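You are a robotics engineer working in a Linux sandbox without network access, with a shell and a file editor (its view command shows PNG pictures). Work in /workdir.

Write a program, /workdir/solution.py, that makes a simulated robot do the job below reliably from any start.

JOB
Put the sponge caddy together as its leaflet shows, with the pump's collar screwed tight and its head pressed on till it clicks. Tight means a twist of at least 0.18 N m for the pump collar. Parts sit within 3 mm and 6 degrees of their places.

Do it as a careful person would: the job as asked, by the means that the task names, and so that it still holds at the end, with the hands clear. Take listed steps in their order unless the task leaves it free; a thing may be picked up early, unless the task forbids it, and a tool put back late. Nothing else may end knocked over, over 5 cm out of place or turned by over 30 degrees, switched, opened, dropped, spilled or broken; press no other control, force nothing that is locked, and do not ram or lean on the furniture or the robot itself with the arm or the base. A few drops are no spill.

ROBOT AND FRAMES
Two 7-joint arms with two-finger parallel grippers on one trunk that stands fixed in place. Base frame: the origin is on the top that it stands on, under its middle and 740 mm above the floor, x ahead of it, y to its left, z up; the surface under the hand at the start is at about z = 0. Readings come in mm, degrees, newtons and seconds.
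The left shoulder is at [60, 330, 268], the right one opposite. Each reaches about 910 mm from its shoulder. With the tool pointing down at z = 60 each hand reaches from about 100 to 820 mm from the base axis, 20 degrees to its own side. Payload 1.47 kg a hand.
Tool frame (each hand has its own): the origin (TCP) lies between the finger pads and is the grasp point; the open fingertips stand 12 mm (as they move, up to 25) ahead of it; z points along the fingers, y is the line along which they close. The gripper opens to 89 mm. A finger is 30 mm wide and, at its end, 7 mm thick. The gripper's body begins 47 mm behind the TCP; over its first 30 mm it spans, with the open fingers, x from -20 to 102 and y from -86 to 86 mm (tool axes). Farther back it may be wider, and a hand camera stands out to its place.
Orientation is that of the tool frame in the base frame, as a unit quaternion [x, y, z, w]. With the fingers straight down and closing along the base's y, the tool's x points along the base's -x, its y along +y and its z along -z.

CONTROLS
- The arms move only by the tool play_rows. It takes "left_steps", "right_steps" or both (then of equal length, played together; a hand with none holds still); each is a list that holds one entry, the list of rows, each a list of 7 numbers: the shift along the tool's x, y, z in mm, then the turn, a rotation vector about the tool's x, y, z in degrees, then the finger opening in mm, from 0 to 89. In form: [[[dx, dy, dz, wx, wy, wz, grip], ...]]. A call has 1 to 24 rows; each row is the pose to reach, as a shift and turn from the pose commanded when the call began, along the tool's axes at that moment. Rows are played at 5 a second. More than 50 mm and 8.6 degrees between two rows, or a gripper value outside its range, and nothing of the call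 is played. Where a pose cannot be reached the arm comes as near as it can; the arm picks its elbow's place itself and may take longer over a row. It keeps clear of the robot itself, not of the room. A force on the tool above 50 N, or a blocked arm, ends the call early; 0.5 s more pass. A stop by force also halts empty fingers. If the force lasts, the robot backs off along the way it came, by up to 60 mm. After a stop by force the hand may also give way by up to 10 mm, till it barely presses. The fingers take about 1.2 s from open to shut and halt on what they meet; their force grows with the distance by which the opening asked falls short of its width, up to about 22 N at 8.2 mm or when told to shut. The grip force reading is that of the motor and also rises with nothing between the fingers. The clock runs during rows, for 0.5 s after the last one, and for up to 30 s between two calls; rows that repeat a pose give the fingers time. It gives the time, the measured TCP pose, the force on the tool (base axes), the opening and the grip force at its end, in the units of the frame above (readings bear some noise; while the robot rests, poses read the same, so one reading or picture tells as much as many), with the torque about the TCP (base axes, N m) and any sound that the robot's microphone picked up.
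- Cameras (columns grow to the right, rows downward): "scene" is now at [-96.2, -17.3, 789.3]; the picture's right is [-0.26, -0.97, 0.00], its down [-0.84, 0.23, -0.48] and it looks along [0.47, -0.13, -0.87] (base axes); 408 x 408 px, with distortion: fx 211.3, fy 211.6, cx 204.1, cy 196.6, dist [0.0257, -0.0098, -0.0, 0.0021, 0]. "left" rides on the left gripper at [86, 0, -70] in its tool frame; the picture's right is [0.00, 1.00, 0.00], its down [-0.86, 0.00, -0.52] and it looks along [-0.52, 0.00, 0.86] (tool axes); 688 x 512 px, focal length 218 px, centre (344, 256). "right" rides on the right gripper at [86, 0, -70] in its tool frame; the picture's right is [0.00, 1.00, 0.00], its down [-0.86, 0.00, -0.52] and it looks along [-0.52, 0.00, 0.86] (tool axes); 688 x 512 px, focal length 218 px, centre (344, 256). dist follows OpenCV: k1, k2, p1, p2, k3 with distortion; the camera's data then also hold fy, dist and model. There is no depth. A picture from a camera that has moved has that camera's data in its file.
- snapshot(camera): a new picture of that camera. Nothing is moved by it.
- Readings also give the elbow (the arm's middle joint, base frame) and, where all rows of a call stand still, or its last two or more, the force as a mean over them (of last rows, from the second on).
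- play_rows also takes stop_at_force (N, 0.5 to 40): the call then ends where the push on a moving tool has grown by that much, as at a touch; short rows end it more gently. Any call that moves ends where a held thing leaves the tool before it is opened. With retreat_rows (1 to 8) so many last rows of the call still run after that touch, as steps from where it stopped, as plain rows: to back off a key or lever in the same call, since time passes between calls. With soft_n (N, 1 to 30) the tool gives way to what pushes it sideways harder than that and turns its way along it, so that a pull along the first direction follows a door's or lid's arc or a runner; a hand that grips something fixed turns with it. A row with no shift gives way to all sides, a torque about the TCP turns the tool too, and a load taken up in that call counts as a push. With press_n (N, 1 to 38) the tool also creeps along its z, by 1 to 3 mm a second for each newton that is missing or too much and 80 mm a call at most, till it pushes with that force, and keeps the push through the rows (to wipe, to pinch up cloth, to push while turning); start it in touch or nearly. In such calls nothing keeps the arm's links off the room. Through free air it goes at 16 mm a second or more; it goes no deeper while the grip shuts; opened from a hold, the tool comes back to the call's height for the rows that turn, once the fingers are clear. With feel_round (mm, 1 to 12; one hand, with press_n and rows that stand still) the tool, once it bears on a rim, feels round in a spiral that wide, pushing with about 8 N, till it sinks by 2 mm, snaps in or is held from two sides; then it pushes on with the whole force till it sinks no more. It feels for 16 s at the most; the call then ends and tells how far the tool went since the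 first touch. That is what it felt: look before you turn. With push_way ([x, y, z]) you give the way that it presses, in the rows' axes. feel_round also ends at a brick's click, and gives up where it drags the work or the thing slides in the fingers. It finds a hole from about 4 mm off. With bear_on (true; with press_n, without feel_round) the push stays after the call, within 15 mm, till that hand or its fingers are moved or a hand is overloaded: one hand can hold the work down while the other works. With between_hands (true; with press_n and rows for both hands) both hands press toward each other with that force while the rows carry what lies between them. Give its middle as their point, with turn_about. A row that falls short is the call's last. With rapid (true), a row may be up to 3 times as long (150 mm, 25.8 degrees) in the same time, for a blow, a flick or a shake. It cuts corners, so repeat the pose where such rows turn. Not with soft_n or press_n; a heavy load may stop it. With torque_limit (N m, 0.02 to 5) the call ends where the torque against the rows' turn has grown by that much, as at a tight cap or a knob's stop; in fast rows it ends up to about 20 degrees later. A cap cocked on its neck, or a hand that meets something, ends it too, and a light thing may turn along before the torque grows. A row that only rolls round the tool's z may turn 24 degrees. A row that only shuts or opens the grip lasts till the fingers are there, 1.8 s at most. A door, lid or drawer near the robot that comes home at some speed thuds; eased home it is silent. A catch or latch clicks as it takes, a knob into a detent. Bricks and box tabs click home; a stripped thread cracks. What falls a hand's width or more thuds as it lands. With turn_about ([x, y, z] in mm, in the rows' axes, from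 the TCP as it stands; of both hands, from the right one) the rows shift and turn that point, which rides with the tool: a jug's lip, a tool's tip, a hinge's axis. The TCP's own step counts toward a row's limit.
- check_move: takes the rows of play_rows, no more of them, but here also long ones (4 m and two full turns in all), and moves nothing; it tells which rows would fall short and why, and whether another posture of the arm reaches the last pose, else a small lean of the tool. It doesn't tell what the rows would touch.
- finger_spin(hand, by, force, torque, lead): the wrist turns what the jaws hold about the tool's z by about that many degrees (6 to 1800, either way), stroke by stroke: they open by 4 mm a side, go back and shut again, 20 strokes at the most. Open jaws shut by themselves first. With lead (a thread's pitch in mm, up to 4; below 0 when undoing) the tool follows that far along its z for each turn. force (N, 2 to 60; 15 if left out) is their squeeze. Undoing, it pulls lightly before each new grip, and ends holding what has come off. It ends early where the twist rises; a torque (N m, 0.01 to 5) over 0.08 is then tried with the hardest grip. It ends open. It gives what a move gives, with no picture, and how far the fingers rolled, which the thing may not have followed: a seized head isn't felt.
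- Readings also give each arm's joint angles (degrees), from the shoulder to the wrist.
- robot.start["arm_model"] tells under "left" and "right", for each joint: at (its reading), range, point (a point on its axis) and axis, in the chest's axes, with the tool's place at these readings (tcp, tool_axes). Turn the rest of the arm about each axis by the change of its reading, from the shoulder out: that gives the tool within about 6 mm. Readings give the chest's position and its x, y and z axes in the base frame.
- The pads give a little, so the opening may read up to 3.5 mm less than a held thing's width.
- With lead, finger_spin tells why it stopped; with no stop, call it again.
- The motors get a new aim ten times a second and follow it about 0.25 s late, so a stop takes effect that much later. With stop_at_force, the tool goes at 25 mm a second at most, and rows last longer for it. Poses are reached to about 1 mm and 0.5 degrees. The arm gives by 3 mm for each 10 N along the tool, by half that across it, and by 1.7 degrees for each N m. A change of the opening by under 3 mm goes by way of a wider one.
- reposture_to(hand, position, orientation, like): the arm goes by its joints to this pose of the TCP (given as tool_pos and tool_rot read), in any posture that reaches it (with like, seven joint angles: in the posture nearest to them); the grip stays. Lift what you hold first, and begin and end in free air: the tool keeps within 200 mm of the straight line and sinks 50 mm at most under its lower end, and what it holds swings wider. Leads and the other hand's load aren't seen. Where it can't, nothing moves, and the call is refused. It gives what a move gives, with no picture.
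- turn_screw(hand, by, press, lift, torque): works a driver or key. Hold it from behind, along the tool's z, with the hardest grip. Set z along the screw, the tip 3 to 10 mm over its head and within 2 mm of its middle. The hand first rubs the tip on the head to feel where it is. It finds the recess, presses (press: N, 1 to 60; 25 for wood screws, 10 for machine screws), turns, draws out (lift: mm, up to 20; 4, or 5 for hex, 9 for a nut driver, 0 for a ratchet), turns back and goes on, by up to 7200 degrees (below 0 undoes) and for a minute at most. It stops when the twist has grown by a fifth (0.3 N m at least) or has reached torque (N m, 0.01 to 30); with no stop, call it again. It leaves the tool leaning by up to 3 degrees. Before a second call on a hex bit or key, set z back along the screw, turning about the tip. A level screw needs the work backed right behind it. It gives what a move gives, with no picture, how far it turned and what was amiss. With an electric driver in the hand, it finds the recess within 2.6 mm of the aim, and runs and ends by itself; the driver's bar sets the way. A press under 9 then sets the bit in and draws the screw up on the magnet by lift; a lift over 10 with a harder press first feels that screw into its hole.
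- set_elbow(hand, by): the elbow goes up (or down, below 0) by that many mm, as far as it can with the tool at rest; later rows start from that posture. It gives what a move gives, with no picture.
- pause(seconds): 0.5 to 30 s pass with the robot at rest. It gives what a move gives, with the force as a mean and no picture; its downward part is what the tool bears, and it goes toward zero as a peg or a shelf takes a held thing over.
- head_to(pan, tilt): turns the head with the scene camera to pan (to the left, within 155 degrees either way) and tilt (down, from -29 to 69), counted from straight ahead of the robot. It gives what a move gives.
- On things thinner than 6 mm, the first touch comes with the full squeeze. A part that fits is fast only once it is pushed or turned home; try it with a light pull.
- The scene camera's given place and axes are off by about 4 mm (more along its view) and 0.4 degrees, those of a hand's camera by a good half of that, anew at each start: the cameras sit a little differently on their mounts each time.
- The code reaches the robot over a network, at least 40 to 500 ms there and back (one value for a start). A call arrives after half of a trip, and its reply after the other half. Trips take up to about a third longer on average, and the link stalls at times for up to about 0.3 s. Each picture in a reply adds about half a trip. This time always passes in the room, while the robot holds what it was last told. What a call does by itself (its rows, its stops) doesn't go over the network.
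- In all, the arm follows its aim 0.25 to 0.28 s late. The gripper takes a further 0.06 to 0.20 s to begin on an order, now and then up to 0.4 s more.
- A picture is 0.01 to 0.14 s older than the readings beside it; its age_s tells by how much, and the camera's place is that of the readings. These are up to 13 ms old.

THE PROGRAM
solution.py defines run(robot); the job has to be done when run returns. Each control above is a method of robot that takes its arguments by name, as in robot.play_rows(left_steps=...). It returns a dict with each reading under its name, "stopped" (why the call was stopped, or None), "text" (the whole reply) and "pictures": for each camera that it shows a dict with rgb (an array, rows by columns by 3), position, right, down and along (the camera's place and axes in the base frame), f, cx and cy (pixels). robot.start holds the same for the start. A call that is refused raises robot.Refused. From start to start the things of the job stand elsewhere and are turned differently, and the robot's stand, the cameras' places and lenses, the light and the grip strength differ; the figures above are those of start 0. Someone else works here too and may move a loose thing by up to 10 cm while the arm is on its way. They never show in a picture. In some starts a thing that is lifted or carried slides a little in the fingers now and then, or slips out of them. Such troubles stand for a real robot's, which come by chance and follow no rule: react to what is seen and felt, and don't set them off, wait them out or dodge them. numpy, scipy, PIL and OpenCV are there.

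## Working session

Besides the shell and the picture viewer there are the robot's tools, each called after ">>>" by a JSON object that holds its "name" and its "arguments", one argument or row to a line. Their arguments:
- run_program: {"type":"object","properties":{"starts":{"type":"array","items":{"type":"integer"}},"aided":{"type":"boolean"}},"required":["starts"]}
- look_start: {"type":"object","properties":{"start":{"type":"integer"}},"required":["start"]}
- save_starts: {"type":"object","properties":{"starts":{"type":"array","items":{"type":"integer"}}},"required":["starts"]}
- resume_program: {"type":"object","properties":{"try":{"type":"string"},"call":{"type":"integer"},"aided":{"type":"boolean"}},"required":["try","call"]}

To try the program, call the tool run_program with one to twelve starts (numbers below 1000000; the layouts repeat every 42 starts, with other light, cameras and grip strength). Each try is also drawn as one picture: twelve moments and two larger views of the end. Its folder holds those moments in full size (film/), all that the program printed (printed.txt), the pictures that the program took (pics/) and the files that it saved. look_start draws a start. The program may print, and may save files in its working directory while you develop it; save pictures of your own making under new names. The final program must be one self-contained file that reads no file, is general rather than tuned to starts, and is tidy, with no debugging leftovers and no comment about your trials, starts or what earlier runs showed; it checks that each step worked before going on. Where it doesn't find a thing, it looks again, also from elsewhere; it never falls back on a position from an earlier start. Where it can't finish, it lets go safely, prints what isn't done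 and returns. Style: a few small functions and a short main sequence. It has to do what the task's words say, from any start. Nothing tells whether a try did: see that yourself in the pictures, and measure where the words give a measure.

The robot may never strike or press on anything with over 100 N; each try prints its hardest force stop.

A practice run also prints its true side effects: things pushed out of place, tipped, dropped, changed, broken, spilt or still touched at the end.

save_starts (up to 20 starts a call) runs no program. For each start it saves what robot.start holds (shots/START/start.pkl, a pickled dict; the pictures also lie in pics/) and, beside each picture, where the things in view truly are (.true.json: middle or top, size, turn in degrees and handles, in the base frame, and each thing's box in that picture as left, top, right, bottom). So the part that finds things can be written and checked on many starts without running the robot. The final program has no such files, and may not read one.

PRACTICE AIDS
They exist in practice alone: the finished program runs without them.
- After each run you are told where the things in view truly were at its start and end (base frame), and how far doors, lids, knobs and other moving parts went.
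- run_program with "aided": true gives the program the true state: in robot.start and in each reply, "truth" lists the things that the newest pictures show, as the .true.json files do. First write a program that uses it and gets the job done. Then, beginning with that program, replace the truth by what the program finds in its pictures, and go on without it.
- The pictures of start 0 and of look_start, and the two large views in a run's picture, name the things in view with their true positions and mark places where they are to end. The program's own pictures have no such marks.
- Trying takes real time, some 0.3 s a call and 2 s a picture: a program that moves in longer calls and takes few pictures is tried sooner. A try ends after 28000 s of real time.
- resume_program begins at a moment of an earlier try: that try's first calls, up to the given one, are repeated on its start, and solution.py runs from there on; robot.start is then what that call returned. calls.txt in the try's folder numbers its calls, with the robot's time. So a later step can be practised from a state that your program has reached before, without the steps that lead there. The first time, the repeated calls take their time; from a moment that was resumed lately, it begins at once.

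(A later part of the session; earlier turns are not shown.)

```bash
cd /workdir/dev; cat s4_scene.py s5_plan.py
```

```text
# ---------------------------------------------------------------- what is where

SEEN = 0.38  # the rating from which a thing counts as seen
CELL, CORNER, CELLS = 2.0, np.array([-450.0, -1000.0]), (700, 900)
FLOOR = lattice(*[low + CELL * (np.arange(count) + 0.5) for low, count in zip(CORNER, CELLS)], [0])
ROOM, COLUMNS = 1, {"left": 2, "right": 4}  # the marks of what is not a thing
# What to keep out of, measured from the work mat's middle: two walls, the next work place and its sloping board.
KEEP_OUT = [Box((402, 9e3), (-9e3, 9e3), (-1, 2000)), Box((-9e3, 9e3), (-9e3, -350), (-1, 2000)),
            Box((-220, 9e3), (500, 9e3), (-1, 200)),
            *[Box((176 + 0.56 * z, 9e3), (366, 9e3), (-1, z + 10)) for z in range(0, 270, 10)]]
WORK_AREA = Box((-400, 330), (-340, 480), (-1, 300))


@dataclass(eq=False)
class Thing:
    name: str
    shape: Shape
    pinches: list = ()
    pose: np.ndarray = None
    fitted: bool = False
    lost: bool = False  # its pose is then where it was last
    moves: int = 0  # how often it has been set down
    seat: object = None  # where it is bound, or was last put
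    number: int = 0
    contents: tuple = ()

    @property
    def bit(self):
        return 1 << self.number

    @property
    def middle(self):
        return apply(self.pose, self.shape.middle)[0]

    @property
    def upright(self):
        return self.pose[2, 2] > 0.99

    @cached_property
    def grips(self):
        return sorted((grip for pinch in self.pinches for grip in pinch.grips(self.shape)), key=lambda grip: grip.cost)

    def family(self):
        """The thing and all that stands in it."""
        return [self] + [member for thing in self.contents for member in thing.family()]

    def carry(self, move):
        for member in self.family():
            member.pose = move @ member.pose

    def place(self, frame):
        if self.pose is None:
            self.pose = frame
        self.carry(self.shape.twin(frame, self.pose) @ inv(self.pose))


def bits(things):
    return sum({thing.bit for thing in things})


def cells_of(points):
    index = ((points[..., :2] - CORNER) / CELL).astype(np.int32)
    return index[..., 0].clip(0, CELLS[0] - 1) * CELLS[1] + index[..., 1].clip(0, CELLS[1] - 1)


def widened(image, reach):
    """Each cell takes the highest value within about reach mm."""
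    steps = round(reach / CELL)
    square = cv2.dilate(image, np.ones((3, 3)), iterations=(steps + 1) // 2)
    return cv2.dilate(square, cv2.getStructuringElement(cv2.MORPH_CROSS, (3, 3)), iterations=steps // 2)


def coded(heights, number):
    """Heights with the number of what they belong to in their last five bits."""
    return (32 * np.ceil(np.maximum(heights, 0) * 2) + number).astype(np.float32)


class Scene:
    """The places of the things and the errors of the cameras, with one joint measure of doubt."""

    def __init__(self, arms, things, mat):
        self.arms, self.things, self.mat = arms, things, mat
        for number, thing in enumerate(things, 3):
            thing.number = number
        self.on_mat = apply(inv(mat), FLOOR)
        self.room = coded(np.max([box.z[1] * box.holds(self.on_mat) for box in KEEP_OUT], 0), 0)
        self.room[norm(FLOOR) < 48] = coded(2000, 0)  # the head's mast
        for number, arm in enumerate(arms, 1):
            self.room[norm((FLOOR - arm.chain.shoulder)[:, :2]) < 62] = coded(320, number)

    def known(self, but=()):
        return [thing for thing in self.things if thing.pose is not None and thing not in but]

    def heights(self, things):
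        """The coded heights of the room with these things in it."""
        tops = self.room.copy()
        for thing in things:
            points = apply(thing.pose, thing.shape.skin)
            np.maximum.at(tops, cells_of(points), coded(points[:, 2] + 0.5, thing.number))
        return tops.reshape(CELLS)

    def looks(self, thing, views):
        return ((view, view.cover(self.known([thing]))) for view in views)

    def ground(self, others):
        """The axes of a lattice over the work area, and a test of points for lying on it but not on these things."""
        inside = WORK_AREA.holds(self.on_mat)
        free = inside & (cv2.erode(widened(self.heights(others), 10), np.ones((7, 7))).ravel() == 0)
        area = [np.arange(low, high, 5) for low, high in zip(FLOOR[inside].min(0)[:2], FLOOR[inside].max(0)[:2])]
        return area, lambda points: free[cells_of(points)]

    def on_ground(self, shape, rests, looks, others):
        """The best pose and its rating for each of the ways in which a shape can lie on the free table."""
        starts = [guesses(shape, rest, looks, *self.ground(others)) for rest in rests]
        found = [polish(shape, improve(shape, frames, looks, 3 * FLAT)[0], looks) for frames in starts if len(frames)]
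        return [(max(frame, frame @ pose(yaw=180), key=lambda option: support(shape, option, looks)), score)
                for frame, score in found]

    def on_things(self, thing, looks, others):
        """Likely poses on or against the other things near where the thing was last."""
        shape, heights = thing.shape, self.heights(others)
        tops = cv2.erode(heights, np.ones((3, 3))).ravel() // 32 / 2
        near = (widened(heights, shape.size.max() / 2).ravel() > 0) & (norm((FLOOR - thing.middle)[:, :2]) < 220)

        def sunk(shape, frames):
            points = apply(frames, some(shape.hull, 100))
            return (tops[cells_of(points)] - points[..., 2]).max(-1)

        starts = tumbles(shape, looks, self.ground(others)[0], lambda points: near[cells_of(points)], sunk)
        for first in range(len(starts) // 8):
            frame = improve(shape, starts[first::6], looks, np.repeat([5, 10], 3))[0]
            frame = improve(shape, frame[None], looks, np.repeat([3, 5], 3))[0]
            if abs(sunk(shape, frame)) < 6:
                yield frame

    def search(self, thing, views, rest):
        """Looks for the thing all over the table, standing like this."""
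        others = self.known()
        for frame, score in self.on_ground(thing.shape, [rest], list(self.looks(thing, views)), others):
            print("search", thing.name, round(score, 2), frame[:3, 2:].T.round(1).tolist())  # dbg
            thing.pose = frame if score > SEEN else None

    def recover(self, thing, views, rests, hints, unsure):
        """Puts a lost thing where the views best show it, however it lies; tells how well they do, from 0 to 1.

        It is also looked for near the poses hints. The things unsure may have moved too."""
        shape, others, last = thing.shape, self.known([*thing.family(), *unsure]), thing.pose
        looks = [(view, view.cover(others)) for view in views]
        news = [(view.beside(others, apply(self.mat, MAT_OUTLINE)), cover) for view, cover in looks]
        tried = [(frame, 2 * FLAT, 0) for frame, _ in self.on_ground(shape, rests, news, others)]
        tried += [(improve(shape, np.array(hints), looks, np.full(6, reach))[0], np.ones(6), 0.02) for reach in (2, 5, 10) if len(hints)]
        tried += [(frame, np.full(6, 3), 0.03) for frame in (self.on_things(thing, news, others) if shape.lies else ())]
        found = [(0, last)]
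        for frame, spread, handicap in tried:
            thing.place(frame)
            fit = measure({thing: looks}, {thing: (spread, pose(thing.middle))}, (3, 2, 1.5, 1, 0.7, 0.5))
            scores = [rate(shape, thing.pose[None], seen)[0][0] for seen in (looks, news)]
            turned_over = thing.pose[2, :3] @ last[2, :3] < 0.5
            found.append(((2 * fit + sum(scores)) / 4 - handicap - 0.03 * turned_over, thing.pose))
            print("   ", thing.name, f"{found[-1][0]:.2f} fit {fit:.2f}", np.round(scores, 2), handicap, thing.middle.round(), thing.pose[:3, 2].round(2))  # dbg
        merit, frame = max(found, key=lambda entry: entry[0])
        thing.place(frame if merit > SEEN else last)
        return merit

    def track(self, thing, views, spread, basis=None, near=False):
        """Measures the thing where it is; false if the views show that it is not there.

        It should be off by no more than spread, along and about the axes of basis. Unless it can only be near,
        a pose farther off is taken if it fits much better."""
        looks, expected, found = list(self.looks(thing, views)), thing.pose, []
        basis = pose(thing.middle) if basis is None else basis
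        worth = rate(thing.shape, expected[None], looks)[1][0]
        print("  track", thing.name, f"worth {worth:.2f}", end=" ")  # dbg
        if worth < 0.15:
            print()  # dbg
            return True
        for scale, handicap in [(0, 1), (2, 1.25), (6, 1.35)][:1 if near else 3]:
            if not found or worth > 0.3 and max(fit for fit, _ in found) < 0.72 / handicap:
                thing.place(improve(thing.shape, expected[None], looks, scale * spread, basis)[0] if scale else expected)
                fit = measure({thing: looks}, {thing: (max(scale, 1) * spread, basis)}, (1.5, 1, 0.7, 0.5, 0.5))
                found.append((fit / handicap, thing.pose))
        fit, frame = max(found, key=lambda entry: entry[0])
        score = rate(thing.shape, frame[None], looks)[0][0] * (worth + 0.1) / worth
        self.last = fit, score, [entry[0] for entry in found]  # dbg
        print(np.round([entry[0] for entry in found], 2), f"score {score:.2f}", (inv(basis) @ frame @ inv(expected) @ basis)[:3, 3].round(1), rotvec((inv(basis) @ frame @ inv(expected) @ basis)[:3, :3]).round(1), "" if score + fit > 2 * SEEN else "UNSEEN")  # dbg
        seen = score + fit > 2 * SEEN
        thing.place(frame if seen else expected)
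        return seen

    def calibrate(self, views):
        """Measures the cameras' errors together with the places of the things."""
        things = [thing for thing in self.known() if thing.shape not in (LEAFLET, TRAY)]
        for reaches in (np.geomspace(9, 4, 10), np.geomspace(4, 1.5, 10), np.geomspace(1.5, 0.5, 6)):
            doubts = {thing: (4 * FLAT + (0, 0, 0, 1, 1, 0) * np.array(thing.pose[2, 3] > 1), thing.pose) for thing in things}
            doubts.update({arm.camera: (np.repeat([3, 0.3], 3), None) for arm in self.arms})
            fit = measure({thing: self.looks(thing, views) for thing in things}, doubts, reaches)
            print("calibrated", round(fit, 2), [arm.camera.error.round(2).tolist() for arm in self.arms])  # dbg


def measure(looks, doubts, reaches):
    """Moves things and corrects cameras till the edges fit the looks at each thing; tells how well, from 0 to 1.

    doubts: how far each may be off, along and about the axes of a pose. reaches: how far edges are sought, by rounds."""
    edges = [(thing, view, *visible_edges(thing.shape, thing.pose, view, cover))
             for thing in looks for view, cover in looks[thing]]
    slots = {member: 6 * number + np.arange(6) for number, member in enumerate(doubts)}
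    firmness = np.concatenate([spread for spread, _ in doubts.values()]) ** -2.0
    moved = np.zeros(len(firmness))
    for reach in reaches:
        certainty, pull, fits = np.diag(firmness), -firmness * moved, [np.zeros(10)]
        for thing, view, points, ways in (entry for entry in edges if len(entry[2]) > 10):
            points, ahead = apply(thing.pose, points), apply(thing.pose, points + ways)
            normals = unit((view.project(ahead) - view.project(points))[:, ::-1] * (1, -1))
            offsets, weights, fit = edge_misfit(view, points, normals, reach)
            slopes, used = pixel_slopes(view, points, normals, doubts[thing][1]), slots[thing]
            if view.camera in slots:
                slopes = np.hstack([slopes, -pixel_slopes(view, points, normals, view.frame)])
                used = np.append(used, slots[view.camera])
            certainty[np.ix_(used, used)] += slopes.T @ (slopes * weights[:, None])
            pull[used] += slopes.T @ (weights * offsets)
            fits.append(fit)
        steps = np.linalg.solve(certainty, pull)
        moved += steps
        for member, (_, basis) in doubts.items():
            if member in looks:
                member.place(nudged(member.pose, steps[slots[member]], basis))
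            else:
                member.error += steps[slots[member]]
    return np.concatenate(fits).mean()


def edge_misfit(view, points, normals, reach):
    """How many pixels off each edge point is, how much that counts, and how well it fits, from 0 to 1."""
    scale = view.focal / np.median(apply(inv(view.frame), points)[:, 2])
    reach, blur = min(1 + reach * scale, 9), 0.25 + 0.25 * scale
    offsets, clearness = edge_offsets(view, points, normals, reach)
    weights = np.square(clearness / (1 + np.square(offsets / (0.35 * reach))))
    return offsets, weights * 30 / (30 + weights.sum()) / blur ** 2, clearness * np.exp(-0.5 * np.square(offsets / blur))


# ---------------------------------------------------------------- planning

BACK_OFF = 70  # how far the open hand stands back from a grip to look at it
IN_THE_WAY = 2.5  # the cost of having to set a thing aside
PLAY = 12  # how much wider than a thing the fingers open


@dataclass
class Grip:
    tool: np.ndarray  # in the thing's frame
    width: float
    cost: float
    firm: bool  # whether the thing can be fitted with it, or only set down
    play: float = PLAY

    @property
    def opening(self):
        return min(self.width + self.play, 89)


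@dataclass
class Pinch:
    """A place where a shape can be gripped, with the fingertips going past its centre by one of the bites."""
    centre: tuple
    closing: tuple
    width: float
    bites: tuple
    cost: float = 0
    firm: bool = True
    about: tuple = None  # the axis to tilt the hand about, if not the closing line
    lean: float = 0  # the best tilt

    def tips(self, floors, axes):
        """Where the fingertips can go, from the centre, and at what cost. Close to a floor, their corners do the work."""
        yield from ((bite * axes[:, 2], 0.6 * rank) for rank, bite in enumerate(self.bites))
        for up, height in zip(floors[:, :3], floors @ (*self.centre, 1)):
            side, askew, ahead = up @ axes
            if 1.5 < height < 18 and abs(askew) < 0.1 and ahead < -0.4:
                yield 15 * np.sign(side) * (abs(side) > 0.1) * axes[:, 0] - min(height - 1.2, 11) * up, 0.3

    def grips(self, shape):
        near = shape.skin[norm(shape.skin - self.centre) < 40]
        floors = np.unique(np.vstack([shape.twins(rest)[:, 2] for rest in shape.rests]).round(3), axis=0)
        for tilt, sense in lattice(np.arange(-165, 181, 15), (1,) if shape.period < 360 else (1, -1)):
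            turn = spin(self.about or self.closing, tilt)
            across, ahead = sense * turn @ self.closing, turn @ (X if self.closing == Z else -UP)
            axes = np.column_stack([np.cross(across, ahead), across, ahead])
            for tip, cost in self.tips(floors[floors[:, 2] < 0.99], axes):
                tool = pose(self.centre + tip - ahead * fingertip(self.width), rot=axes)
                points = apply(inv(tool @ pose([(0, 0, -back) for back in (0, 20, 40)])), shape.hull).reshape(-1, 3)
                points = np.vstack([points, apply(inv(tool), near) - UP])
                if not any(box.holds(points).any() for box in sum(hand_boxes(self.width + 1.5), [CAMERA_BOX])):
                    yield Grip(tool, self.width, self.cost + cost + abs(abs(tilt) - self.lean) / 30, self.firm)


def spare(centre, closing, width, *bites, cost=2):
    """A pinch that only serves to set a thing down elsewhere."""
    return Pinch(centre, closing, width, bites, cost, False)


@cache
def hand_points(opening):
    """Points on the fingers and points on the rest of the hand."""
    fingers, rest = hand_boxes(opening)
    return np.vstack([box.skin(5) for box in fingers]), np.vstack([box.skin(18) for box in rest + [CAMERA_BOX]])


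def over_table(grip, frames):
    """Whether the hand, with this grip on a thing at each of the frames, comes from above and clears the table."""
    tools, corners = frames @ grip.tool, np.vstack([box.corners() for box in sum(hand_boxes(grip.opening), [])])
    return ((tools[:, 2, 2] < 0.1) & (tools[:, 2, 3] > 12 + 50 * np.abs(tools[:, 2, 1]))
            & (apply(tools, corners)[..., 2].min(1) > 0.4))


def merged(marks):
    return np.bitwise_or.reduce(marks, -1)


class Terrain:
    """A height map of all that a move can meet. Its checks give the marks of what is in the way, as bits."""

    def __init__(self, scene, without=(), margin=10):
        held = [member for arm in scene.arms if arm.load for member in arm.load.family()]
        tops = scene.heights(scene.known(held + list(without)))
        self.axes, self.margin = scene.mat[:3, :3], margin
        self.maps = {reach: widened(tops, reach).astype(np.int32) for reach in {2, 10, margin, 46 + margin}}

    def marks(self, points, reach, below):
        tops = self.maps[reach].take(cells_of(points))
        return (points[..., 2] - below < tops // 32 / 2) << tops % 32

    def meets(self, points, reach, below):
        return merged(self.marks(points, reach, below))

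    def meets_hand(self, tools, opening, near=True):
        fingers, rest = (apply(tools, points) for points in hand_points(round(opening)))
        if near:
            return self.meets(fingers, 2, 0.4) | self.meets(rest, self.margin, 3)
        return self.meets(fingers, 10, 8) | self.meets(rest, 10, 5)

    def meets_arm(self, arm, postures, others):
        """What the links meet; the other arm, as the balls others, counts as part of the room."""
        balls = arm.chain.balls(postures)[0]
        upper, lower = (self.meets(part, 46 + self.margin, 42 + self.margin) for part in np.split(balls, [UPPER_ARM], -2))
        return upper & ~COLUMNS[arm.name] | lower | ROOM * (norm(balls[..., None, :] - others).min((-1, -2)) < 110)


@dataclass
class Way:
    """How one arm gets along a line of tool poses, the first of which is where it does its work."""
    arm: Arm
    tools: np.ndarray
    postures: np.ndarray
    cost: float
    blockers: int
    choice: int


class Planner:
    """Finds postures and routes for the table as it is now; idle tells each arm where the other one will be.

    Things with the marks movable may be in the way, at a cost. The more restless, the more it leaves to chance."""

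    def __init__(self, terrain, idle, movable=0, restless=0.0):
        self.terrain, self.idle, self.movable, self.restless = terrain, idle, movable, restless

    def ways(self, arm, lines, blockers, fold=False):
        """The ways along those lines of tool poses that have one, best first; with fold, also with a folded wrist."""
        wrists = norm(lines[:, 0, :3, 3] - 250 * lines[:, 0, :3, 2] - arm.chain.shoulder)
        choices = np.flatnonzero((blockers & ~self.movable == 0) & (wrists < 730))
        found = []
        for stances, good, reach in ((STANCES[:1], 0, 2000), (STANCES[1:], 1, 2000), (FOLDED, 3.5, 235 * fold)):
            choices = choices[norm((lines[choices, 0, :3, 3] - arm.chain.shoulder)[:, :2]) < reach]
            if len(choices) and min([way.cost for way in found], default=9) > good:
                found += self.solved(arm, lines, np.repeat(choices, len(stances)), np.tile(stances, (len(choices), 1)),
                                     blockers)
        return sorted(found, key=lambda way: way.cost)

    def solved(self, arm, lines, choices, stances, blockers):
        first, there = arm.chain.solve(lines[choices, 0], stances)
        sound = there & np.isfinite(arm.chain.strain(first))
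        choices = choices[sound]
        if not sound.any():
            return []
        postures, costs = [first[sound]], CHANCE.exponential(self.restless, len(choices))
        for goals in np.swapaxes(lines[choices, 1:], 0, 1):
            moved, there = arm.chain.approach(postures[-1], goals, 5)
            postures.append(moved)
            costs[~there] = np.inf
        postures = np.stack(postures, 1)
        costs += arm.chain.strain(postures).max(1)
        for posture in arm.dead_ends:
            costs += 3 * (np.abs(postures - posture).max(-1).min(-1) < 20)
        met = merged(self.terrain.meets_arm(arm, postures, self.idle[arm])) | blockers[choices]
        return [Way(arm, lines[choice], row, cost + IN_THE_WAY * int(marks).bit_count(), int(marks), choice)
                for choice, row, cost, marks in zip(choices, postures, costs, met)
                if cost < np.inf and not marks & ~self.movable]

    def free_ways(self, arm, lines, opening):
        """Ways for an empty hand that keeps well clear of everything."""
        return self.ways(arm, lines, merged(self.terrain.meets_hand(lines, opening, near=False)))

    def grip_ways(self, arm, grip, frames, shifts, blockers=0, fold=False):
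        """Ways to hold a thing at one of the frames: the grip, two poses behind it, and the grip shifted."""
        tools, upper = (frames @ grip.tool)[:, None], over_table(grip, frames)
        if not upper.any():
            return []
        backs = tools @ pose([(0, 0, -BACK_OFF / 2), (0, 0, -BACK_OFF)])
        lines = np.concatenate([tools, backs, shifted(tools, shifts)], 1)
        met = np.full(len(frames), ROOM)
        met[upper] = merged(self.terrain.meets_hand(lines[upper], grip.opening))
        return self.ways(arm, lines, met | blockers, fold)

    def clear(self, arm, start, end, cargo, grace=0):
        """Whether the arm can swing between two postures, with the points cargo riding on the tool.

        An arm that starts closer to something than it should has grace steps to get away from it."""
        postures = np.linspace(start, end, int(np.abs(end - start).max() / 1.2) + 2)
        links = self.terrain.meets_arm(arm, postures, self.idle[arm])
        if links[grace:].any() or (links & ~links[0]).any():
            return False
        points = apply(arm.chain.forward(postures)[2], np.vstack([*hand_points(round(arm.width)), cargo]))
        crowding = np.count_nonzero(self.terrain.marks(points, 10, 8), 1)
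        return not crowding[grace:].any() and crowding.max() == crowding[0]

    def raised(self, arm, posture):
        """The posture, then those that it becomes as the tool rises, with the tool's height in each."""
        found, tool = [], arm.chain.forward(posture)[2]
        for rise in np.arange(0, max(460 - tool[2, 3], 1), 15):
            (posture,), (there,) = arm.chain.approach(posture[None], shifted(tool, rise * UP)[None], 3)
            if rise and (not there or np.isinf(arm.chain.strain(posture))
                         or self.terrain.meets_arm(arm, posture, self.idle[arm]) & ROOM):
                break
            found.append((tool[2, 3] + rise, posture))
        return found

    def vias(self, arm, first, last):
        """Postures to try on a detour: away from the side wall, upright halfway, and then ever farther afield."""
        for posture in (first, last):
            goals = shifted(arm.chain.forward(posture)[2], lattice((0, -50, 50), (60, 120), (0, -60)) @ self.terrain.axes.T)
            yield from arm.chain.approach(np.tile(posture, (len(goals), 1)), goals)[0]
        turn, roll = (first[0] + first[2] + last[0] + last[2]) / 2, (first[6] + last[6]) / 2
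        for swing, lean, bend in lattice((0, -40, 40), (0, -25), (60, 100)):
            yield np.array([turn - swing, lean, swing, bend, 0, 180 - bend - lean, roll])
        for spread in np.linspace(8, 40, 500):
            yield first + (last - first) * np.clip(CHANCE.uniform(-0.5, 1.5), 0, 1) + spread * CHANCE.normal(size=7)

    def route(self, arm, goal, cargo):
        """The postures to swing through, from straight above the arm to straight above the goal, kept low."""
        ups, downs = self.raised(arm, arm.posture), self.raised(arm, goal)
        for height in np.arange(min(ups[0][0], downs[0][0], 470), 480, 15):
            ends = [next((posture for z, posture in side if z >= height - 7), side[-1][1]) for side in (ups, downs)]
            if self.clear(arm, *ends, cargo):
                return ends
        trees = [[[end]] for end in ends]
        for via in (via for via in self.vias(arm, *ends) if np.isfinite(arm.chain.strain(via))):
            for tree in trees:
                paths = [tree[0]] + sorted(tree[1:], key=lambda path: norm(path[-1] - via))[:2]
                path = next((path for path in paths if self.clear(arm, path[-1], via, cargo, 10 * (len(path) == 1))), None)
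                tree += [path + [via]] if path else []
            if trees[0][-1][-1] is trees[1][-1][-1]:
                return trees[0][-1] + trees[1][-1][-2::-1]
        arm.dead_ends.append(goal)
        raise Failed(f"there is no free route for the {arm.name} arm")
```

```bash
cd /workdir/dev; cat s6_cell.py s8_main.py
```

```text
# ---------------------------------------------------------------- moving and looking

STATIONS = [(-20, 250, 90), (-20, 130, -90), (-20, -60, 90), (-20, -170, -90)]  # x, y and yaw over the mat
MAT_EDGE = lattice(200 + span(15, 1.5), span(110, 2), [0])  # just behind the mat, where the leaflet can stand


def make_things():
    """All things on the table, those that are easiest to tell first."""
    return {thing.name: thing for thing in [
        Thing("flask", FLASK, [Pinch((0, 0, 72), Y, 52, (12,)), spare((0, 0, 25), Y, 52, 9), spare((0, 0, 105), Y, 27, 6)]),
        Thing("pot", POT, [Pinch((0, 0, 38), Y, 52, (9, 4)), spare((0, 0, 24), Y, 52, 12, 4, cost=1),
                           spare((0, 24.4, 40), Y, 9, 5, cost=3)]),
        Thing("rail block", RAIL_BLOCK),
        Thing("rail", RAIL, [Pinch((0, 0, 135), Y, 14, (12, 6, 3), about=X, lean=30),
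                             *[Pinch((x, 0, 135), Y, 14, (6, 3), 2, False, X) for x in (-28, 28)]]),
        Thing("pump stand", PUMP_STAND),
        Thing("pump", PUMP, [Pinch((0, 0, 104), Y, 16, (9, 5, 1)), Pinch((0, 0, 109), Y, 16, (9, 6), 0.7),
                             spare((0, 0, 70), Y, 16, 4), spare((0, 0, 127), Y, 8, 4), spare((0, 0, 40), Y, 5, 3)]),
        Thing("base", BASE, [*[Pinch((0, y, 42), Y, 14.5, (15, 9)) for y in (-43.25, 43.25)],
                             *[Pinch((x, 0, 42), X, 5.8, (6,), 1) for x in (-46.1, 46.1)]]),
        Thing("divider", DIVIDER, [Pinch((0, 0, 40), X, 4, (12, 5)), *[Pinch((0, 0, z), Y, 80, (), 2) for z in (42, 47)],
                                   spare((0, 0, 10), X, 4, 5), *[spare((0, y, 25), Z, 50) for y in (-30, 0, 30)]]),
        Thing("divider block", DIVIDER_BLOCK),
        Thing("tray", TRAY),
        Thing("leaflet", LEAFLET),
        Thing("brush", BRUSH, [Pinch((0, 0, 67), Y, 31, (18, 12, 4)), spare((0, 0, 31), Y, 41, 6)]),
        Thing("pan", PAN, [Pinch((0, -49.5, 10), X, 14, (8, 3, 0.8)), spare((0, 55, 8), Y, 3, 3),
                           *[spare((x, y, 8), X, 3, 3) for x in (-37, 37) for y in (-10, 30)],
                           *[spare((0, y, 7), X, 76, 4, cost=3) for y in (0, 40)]]),
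        Thing("grid", GRID, [Pinch((0, 0, 22), X, 10, (15, 7)), Pinch((0, 0, 22), Y, 22, (15, 7), 0.5),
                             *[spare((x, 0, 2), Y, 70, 10, 0) for x in (-30, 0, 30)],
                             *[spare((x, y, 2), Z, 4, 5) for x, y in ((-30, 0), (30, 0), (0, -25), (0, 25))]]),
        Thing("collar", COLLAR, [Pinch((0, 0, 10), Y, 34, (8, 2, -4)), spare((0, 0, 9.5), Z, 19, 8)]),
        Thing("head", HEAD, [Pinch((0, 0, 17), Y, 26.4, (15, 8, 2)), spare((32, 0, 17), Y, 7, 2, cost=3),
                             *[spare((14.3, 4.9 * y, 17), (0.968, -0.252 * y, 0), 53, 2) for y in (-1, 1)],
                             spare((0, 0, 10.5), Z, 21, 8)])]}


HOLDERS = {"rail": ("rail block", 4), "pump": ("pump stand", 10), "divider": ("divider block", 5)}  # and how high


def whole_arm(arm, posture):
    """Balls that cover the arm and its hand."""
    balls, tool = arm.chain.balls(posture)
    return np.vstack([balls, apply(tool, [(0, 45, -70), (0, -45, -70), (70, 0, -75), (0, 0, -10)])])


class Cell:
    """The robot at its table."""

    def __init__(self, robot):
        self.arms = self.left, self.right = [Arm(robot, name) for name in ("left", "right")]
        self.things, self.setbacks = make_things(), 0
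        self.scene, self.parking = None, {}

    def other(self, arm):
        return self.right if arm is self.left else self.left

    def get_bearings(self):
        """Finds the work mat, which tells where the walls are."""
        views = [arm.picture() for arm in self.arms]
        for _ in range(3):
            if (mat := find_mat(views)) is not None:
                self.scene = Scene(self.arms, list(self.things.values()), mat)
                self.parking = {arm: self.parking_posture(arm) for arm in self.arms}
                return
            for arm in self.arms:
                arm.glide(arm.tool @ pose((0, 0, -25), rot=spin(Y, -12)))
                views.append(arm.picture())
        raise Failed("the work mat was not found")

    def parking_posture(self, arm):
        """A posture high up and as far to the arm's own side as the walls allow."""
        yaws = -arm.chain.sense * np.arange(50, -31, -10)
        tools = pose(arm.chain.shoulder + spin(UP, yaws) @ (290, 0, 270), rot=downward(yaws))
        ways = Planner(Terrain(self.scene), {arm: np.full((1, 3), 9e3)}).free_ways(arm, tools[:, None], 89)
        if not ways:
            raise Failed(f"there is no room to park the {arm.name} arm")
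        return min(ways, key=lambda way: way.choice + 5 * way.cost).postures[0]

    def terrain(self, without=()):
        """The table's heights; after setbacks, the hand and the arm may go closer to things."""
        return Terrain(self.scene, without, (10, 6, 4, 2)[min(self.setbacks, 3)])

    def planner(self, without=(), movable=()):
        idle = {self.other(arm): whole_arm(arm, self.parking[arm]) for arm in self.arms}
        return Planner(self.terrain(without), idle, bits(movable), 0.3 * self.setbacks)

    def park(self, arm):
        if not arm.parked:
            self.travel(arm, self.parking[arm], alone=False)
            arm.parked = True

    def travel(self, arm, goal, alone=True):
        """Takes the arm up, across and down to a posture, after parking the other one."""
        other = self.other(arm)
        if alone:
            self.park(other)
        if not arm.load and arm.opening < arm.width - 3:
            arm.grip(arm.width + PLAY)
        cargo = apply(inv(arm.tool) @ arm.load.pose, arm.load.shape.hull) if arm.load else NOWHERE
        route = Planner(self.terrain(), {arm: whole_arm(other, other.posture)}).route(arm, goal, cargo)
        rise = (arm.chain.forward(route[0])[2] - arm.chain.forward(arm.posture)[2])[2, 3]
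        if rise > 1:
            arm.move(shifted(arm.tool, rise * UP), step=15 if arm.load else 30, hold=0)
        for posture in route[1:]:
            arm.swing(posture)
        arm.move(arm.chain.forward(goal)[2])

    def views_from(self, place, yaws, arms=None):
        """Two pictures side by side, with the hand above a place and its camera toward one of the yaws."""
        shifts = np.array(sorted(lattice(span(90, 30), span(90, 30), [0, 60]), key=norm))[:, None]
        lines = pose(place + shifts, rot=downward(yaws)).reshape(-1, 1, 4, 4) @ pose([(0, -40, 0), (0, 40, 0)])
        planner = self.planner()
        ways = [way for arm in arms or self.arms if not arm.load for way in planner.free_ways(arm, lines, 89)]
        for way in sorted(ways, key=lambda way: way.cost + norm(shifts[way.choice // len(yaws), 0]) / 60
                          + 0.7 * way.arm.parked)[:20:4]:
            try:
                self.travel(way.arm, way.postures[0])
                way.arm.grip(89)
                first = way.arm.picture()
                way.arm.move(way.tools[1])
                return [first, way.arm.picture()]
            except Failed as trouble:
                print(trouble)
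        return []

    def views_of(self, point, height):
        return self.views_from(np.append(point[:2], height), np.arange(0, 360, 30))

    def views_round(self, point):
        return [view for yaw in (0, 120, 240) for view in self.views_from(np.append(point[:2], 220), yaw + span(40, 20))]

    def survey(self, turn=0):
        """Pictures of the whole work area."""
        mat = self.scene.mat
        return [view for x, y, yaw in STATIONS
                for view in self.views_from(apply(mat, (x, y, 305))[0], np.array([yaw_of(mat) + yaw + turn]))]

    def take_stock(self):
        """Finds every thing, and then measures the cameras' errors on them."""
        views = []
        for turn in (0, 180, 90):
            views += self.survey(turn)
            for thing in self.things.values():
                if thing.pose is None:
                    self.discover(thing, views)
            absent = [thing.name for thing in self.things.values() if thing.pinches and thing.pose is None]
            if not absent:
                break
        else:
            raise Failed(f"not found: {', '.join(absent)}")
        for arm in (self.right, self.left):
            reach = (self.things["base"].middle - arm.chain.shoulder) * (1, 1, 0)
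            place = arm.chain.shoulder * (1, 1, 0) + unit(reach) * np.clip(norm(reach), 300, 520) + 190 * UP
            for yaw in np.degrees(np.arctan2(reach[1], reach[0])) + np.array([-120, 0, 120]):
                views += self.views_from(place, yaw + span(20, 20), [arm])
        self.scene.calibrate(views)

    def discover(self, thing, views):
        """Looks for a thing in its holder or standing on the table."""
        for part, (holder, height) in HOLDERS.items():
            part, holder = self.things[part], self.things[holder]
            if thing is part and holder.pose is not None:
                part.pose = shifted(holder.pose, height * UP)
            elif thing is holder and part.pose is not None:
                holder.pose = shifted(part.pose, -height * UP)
            elif thing is part:
                return self.scene.search(part, views, pose(height * UP))
        if thing.shape is LEAFLET:
            frames = self.scene.mat @ pose(MAT_EDGE, -90) @ LEAFLET.rests[1]
            thing.pose = frames[rate(LEAFLET, frames, list(self.scene.looks(thing, views)), 2)[0].argmax()]
        elif thing.pose is None:
            self.scene.search(thing, views, np.eye(4))

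    def find(self, thing):
        """Looks for a thing that is not where it was, however it lies: round about there, then everywhere."""
        views, rests, hints, unsure = [], thing.shape.rests, [], []
        if thing.seat and thing.seat.parent:
            hints = shifted(thing.seat.nearest(thing), np.linspace(0, thing.seat.shifts()[-1], 5))
        if thing.name in HOLDERS:
            holder, height = self.things[HOLDERS[thing.name][0]], HOLDERS[thing.name][1]
            rests, unsure = [pose(height * UP), *rests[1:]], [holder]
        for turn in (None, 0, None, 180):
            views = views[-8:] + (self.views_round(thing.middle) if turn is None else self.survey(turn))
            if self.scene.recover(thing, views, rests, hints, unsure) > (0.48 if len(views) < 8 else SEEN):
                thing.lost = False
                if unsure and thing.upright and thing.pose[2, 3] < height + 2:
                    holder.pose = shifted(thing.pose, -height * UP)
                return
        raise Failed(f"the {thing.name} was not found")

    def look_at_caddy(self, views, part):
        """Measures the base, and the part if it is one that stands in it."""
        base = self.things["base"]
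        if not self.scene.track(base, views, (1, 1, 1, 1, 1, 0.5) * FLAT):
            raise Missing(base, "is no longer where it was")
        if part is not base:
            self.scene.track(part, views, 0.7 * FLAT, near=True)

    def measure(self, thing, views):
        """Tracks a thing that no hand holds; tells whether it is there."""
        if thing.fitted:
            self.look_at_caddy(views, thing)
            return True
        lowest = apply(thing.pose, thing.shape.hull)[:, 2].min()
        spread = 1.5 * FLAT if lowest < 1.5 else RAISED
        return self.scene.track(thing, views, spread, pose(thing.middle * (1, 1, 0) + lowest * UP))


# ---------------------------------------------------------------- the job

LEAFLET_STEPS = {  # for each part: what it goes into, its place there, the shifts to line it up at, and the push (N)
    "pan": ("base", (0, -22.3, 9), [(0, -89, 48), (0, -89, 1.4)], 4),
    "grid": ("base", (0, 0, 26), [32 * UP], 4),
    "divider": ("base", (22, 0, 30), [28 * UP], 4),
    "flask": ("base", (-81.5, 0, 8), [30 * UP], 4),
    "pump": ("flask", (0, 0, 22), [95 * UP, 36 * UP], 4),
    "collar": ("pump", (0, 0, 83), [54 * UP, 30 * UP], 4),
    "head": ("collar", (0, 0, 42.7), [16 * UP], 22),
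    "pot": ("base", (81.5, 0, 8), [30 * UP], 4),
    "brush": ("pot", (0, 0, 4.3), [48 * UP], 4),
    "rail": ("base", (0, 40.6, 8), [32 * UP], 4)}
STEADYING = [Grip(pose((0, 0, 68), rot=downward(0, -tilt)) @ pose((0, 0, -12)), 56, abs(tilt - 55) / 10, True)
             for tilt in (55, 65, 48)]  # on the flask, from its side, with the camera under the hand
SITE = np.vstack([lattice(span(120, 20), span(56, 14), [3]), lattice(span(48, 16), np.arange(-185, -60, 15), [3])])
SCREWING = Grip(pose((0, 0, 129), rot=downward(0)), 34, 0, True)  # on the collar, from the flask's foot
STROKE = 36  # how far the hand rolls to either side
TIGHT = 0.25  # N m
SCREWED_DOWN = (0, 0, 77)  # the tight collar's place on the pump


class Assembler(Fitter):
    """Follows the leaflet."""
    site = None

    def seat(self, name):
        parent, place, entries, push = LEAFLET_STEPS[name]
        return Seat(self.things[parent], [pose(place)], entries, push)

    def seat_cost(self, thing, seat):
        """How awkward the step is that sets the thing in its seat."""
        if thing.name in HOLDERS and not self.transfer(thing, seat):
            return np.inf
        screwing = self.screwing_ways(self.things["flask"].pose)[0] - 3 if thing.shape is COLLAR else 0
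        return max(screwing, min([np.inf] + [cost for cost, *_ in self.fitting_grips(thing, seat, thing.grips)]))

    def reach_cost(self, thing, _):
        """How awkward it is to get at a part that still lies where it was."""
        if thing.moves or thing.name in HOLDERS:
            return 0
        planner, frames = self.planner([thing], self.loose(thing)), thing.shape.twins(thing.pose)
        costs = (grip.cost + way.cost - IN_THE_WAY * way.blockers.bit_count() for grip in thing.grips
                 for arm in self.arms for way in planner.grip_ways(arm, grip, frames, [40 * UP]))
        return next((cost for cost in costs if cost < 5), np.inf)

    def rehearse(self, site, judge):
        """Goes through the steps in thought with the base at this pose; gives the worst one's cost and part."""
        kept, costs = {thing: dict(vars(thing)) for thing in self.things.values()}, {}
        self.things["base"].pose = site
        for name in LEAFLET_STEPS:
            thing, seat = self.things[name], self.seat(name)
            costs[thing] = judge(thing, seat)
            seat.receive(thing)
            if costs[thing] == np.inf:
                break
        for thing, state in kept.items():
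            vars(thing).update(state)
        print("site", site[:2, 3].round(), yaw_of(site).round(), np.round(list(costs.values()), 1))  # dbg
        return max(costs.values()), max(costs, key=costs.get)

    def sites(self):
        """Other poses for the base with room for its drawer: within both arms' reach, free and near ones first."""
        base = self.things["base"]
        sites = (self.scene.mat @ pose(lattice(span(120, 20), span(240, 20), [0])[:, None], np.arange(0, 360, 20))).reshape(-1, 4, 4)
        marks = Terrain(self.scene, [base]).meets(apply(sites, SITE), 10, 0)
        sites, marks = (values[marks & ~bits(self.loose()) == 0] for values in (sites, marks))
        reaches = norm(apply(sites, [(-81, 0, 0), (0, -230, 0), (81, 0, 0)])[:, None, :, :2]
                       - np.array([arm.chain.shoulder[None, :2] for arm in self.arms]))
        beyond = np.abs(reaches - reaches.clip(270, 640))
        costs = (beyond[..., 0].sum(1) + beyond[..., 1:].min(1).sum(1)) / 40 + [int(mark).bit_count() for mark in marks]
        costs += norm((sites - base.pose)[:, :3, 3]) / 400 + np.abs(yaw_of(inv(base.pose) @ sites)) / 200
        for _ in range(min(len(sites), 24)):
            best = sites[costs.argmin()]
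            yield best
            costs += 9 * (norm(apply(sites, (100, 0, 0)) - apply(best, (100, 0, 0)))[:, 0] < 60)

    def choose_site(self):
        """Where the base is to stand: where it is, unless the job cannot be done well there."""
        base = self.things["base"]
        best, cost = base.pose, self.rehearse(base.pose, self.seat_cost)[0] - 1
        for site in self.sites() if cost > 2 else ():
            if self.transfer(base, on_table(site[None])) and (new_cost := self.rehearse(site, self.seat_cost)[0]) < cost:
                best, cost = site, new_cost
            if cost < 2:
                break
        return best

    def prepare(self):
        """Sets aside what the caddy would put out of reach and moves the base if need be; tells whether all is ready."""
        base = self.things["base"]
        self.site = self.choose_site() if self.site is None else self.site
        if not any(arm.load for arm in self.arms):
            cost, thing = self.rehearse(self.site, self.reach_cost)
            if cost == np.inf and self.setbacks < 4:
                self.set_aside(thing, apply(self.site, SITE * (1.3, 1.3, 1)))
                return False
            if sum(apart(base.pose, self.site)) < 12:
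                return True
        self.advance(base, on_table(self.site[None]))
        return False

    def screwing_ways(self, flask):
        """The best pair of ways: one hand to steady the flask at this pose, the other to turn the collar."""
        planner, pairs = self.planner([self.things[name] for name in ("flask", "pump", "collar")], self.loose()), []
        holds = [(way.cost + grip.cost, way) for grip in STEADYING for arm in self.arms
                 for way in planner.grip_ways(arm, grip, FLASK.twins(flask), [0 * UP])]
        for cost, hold in sorted(holds, key=lambda entry: entry[0]):
            if pairs and cost > min(pairs, key=lambda entry: entry[0])[0] - 0.5:
                break
            arm = self.other(hold.arm)
            facing = np.degrees(np.arctan2(*hold.tools[0, 1::-1, 2]))
            tools = pose(flask[:3, 3], facing + np.array([0, -15, 15])) @ SCREWING.tool
            lines = tools[:, None] @ pose([(0, 0, -back) for back in (0, 35, BACK_OFF, 0, 0)], STROKE * np.array([0, 0, 0, 1, -1]))
            planner.idle[arm] = whole_arm(hold.arm, hold.postures[0])
            turns = planner.ways(arm, lines, merged(planner.terrain.meets_hand(lines, SCREWING.opening)))
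            pairs += [(cost + turn.cost + 0.3 * turn.choice, hold, turn) for turn in turns]
        return min(pairs, key=lambda entry: entry[0], default=(np.inf, None, None))

    @staticmethod
    def screw(arm):
        """Turns the collar stroke by stroke until it stops at once, and bears the twist; tells whether it did.

        The grip is light, so that it slips before the thread can strip, and grows only after the thread's length."""
        middle = arm.tool
        for stroke in range(18):
            arm.move(middle @ pose(yaw=-STROKE))
            idle = arm.torque[2]
            arm.grip(SCREWING.width - 5 - max(0, stroke - 11))
            if not arm.glide(middle @ pose((0, 0, 1.5), STROKE), torque_limit=TIGHT):
                arm.glide(arm.tool @ pose(yaw=4), hold=3)
            tight = abs(arm.torque[2] - idle) > TIGHT and yaw_of(inv(middle) @ arm.tool) < 0
            print("  stroke", round(arm.torque[2] - idle, 2), (inv(middle) @ arm.tool)[:3, 3].round(1), round(yaw_of(inv(middle) @ arm.tool)), arm.force, arm.width, arm.heard)  # dbg
            middle = shifted(middle, arm.force * (0.1, 0.1, 0))
            arm.grip(SCREWING.opening)
            if tight:
                break
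        arm.move(middle)
        return tight

    def tighten(self):
        """Screws the collar down while the other hand keeps the flask from turning; tells whether it is tight."""
        flask, collar = self.things["flask"], self.things["collar"]
        _, hold, turn = self.screwing_ways(flask.pose)
        if not hold:
            raise Failed("the two hands do not both get to the flask")
        print("screw", hold.arm.name, hold.postures[0].round(), turn.postures[0].round(), hold.blockers)  # dbg
        if not self.make_room([hold, turn]) or not self.reach_for(flask, hold, STEADYING[0].opening):
            return False
        try:
            hold.arm.grip(0)
            turn.tools = shifted(turn.tools, (collar.pose - turn.tools[0])[:3, 3] * (1, 1, 0))
            if not self.reach_for(collar, turn, SCREWING.opening, alone=False):
                return False
            tight = self.screw(turn.arm)
            self.withdraw(turn.arm, SCREWING.opening)
            self.park(turn.arm)
        finally:
            self.withdraw(hold.arm, STEADYING[0].opening)
        self.inspect(collar, Seat(self.things["pump"], [pose(SCREWED_DOWN)], [UP]), [hold.arm.picture()], 1.5)
        return tight

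    def steps(self):
        """The leaflet's steps in their order, each with the action that is repeated until it is done."""
        for name in LEAFLET_STEPS:
            yield f"fit the {name}", partial(self.advance, self.things[name], self.seat(name))
            if name == "collar":
                yield "tighten the collar", self.tighten


def run(robot):
    cell = Assembler(robot)
    steps = dict(cell.steps())
    try:
        cell.get_bearings()
        cell.take_stock()
        cell.persist(cell.prepare)
        for name in list(steps):
            print("=====", name)  # dbg
            cell.persist(steps[name])
            del steps[name]
        print("The caddy is put together.")
    except Exception as trouble:
        print(f"Stopped: {trouble}. Not done: {', '.join(steps)}.")
        import traceback; traceback.print_exc()  # dbg
    cell.stand_clear()
```

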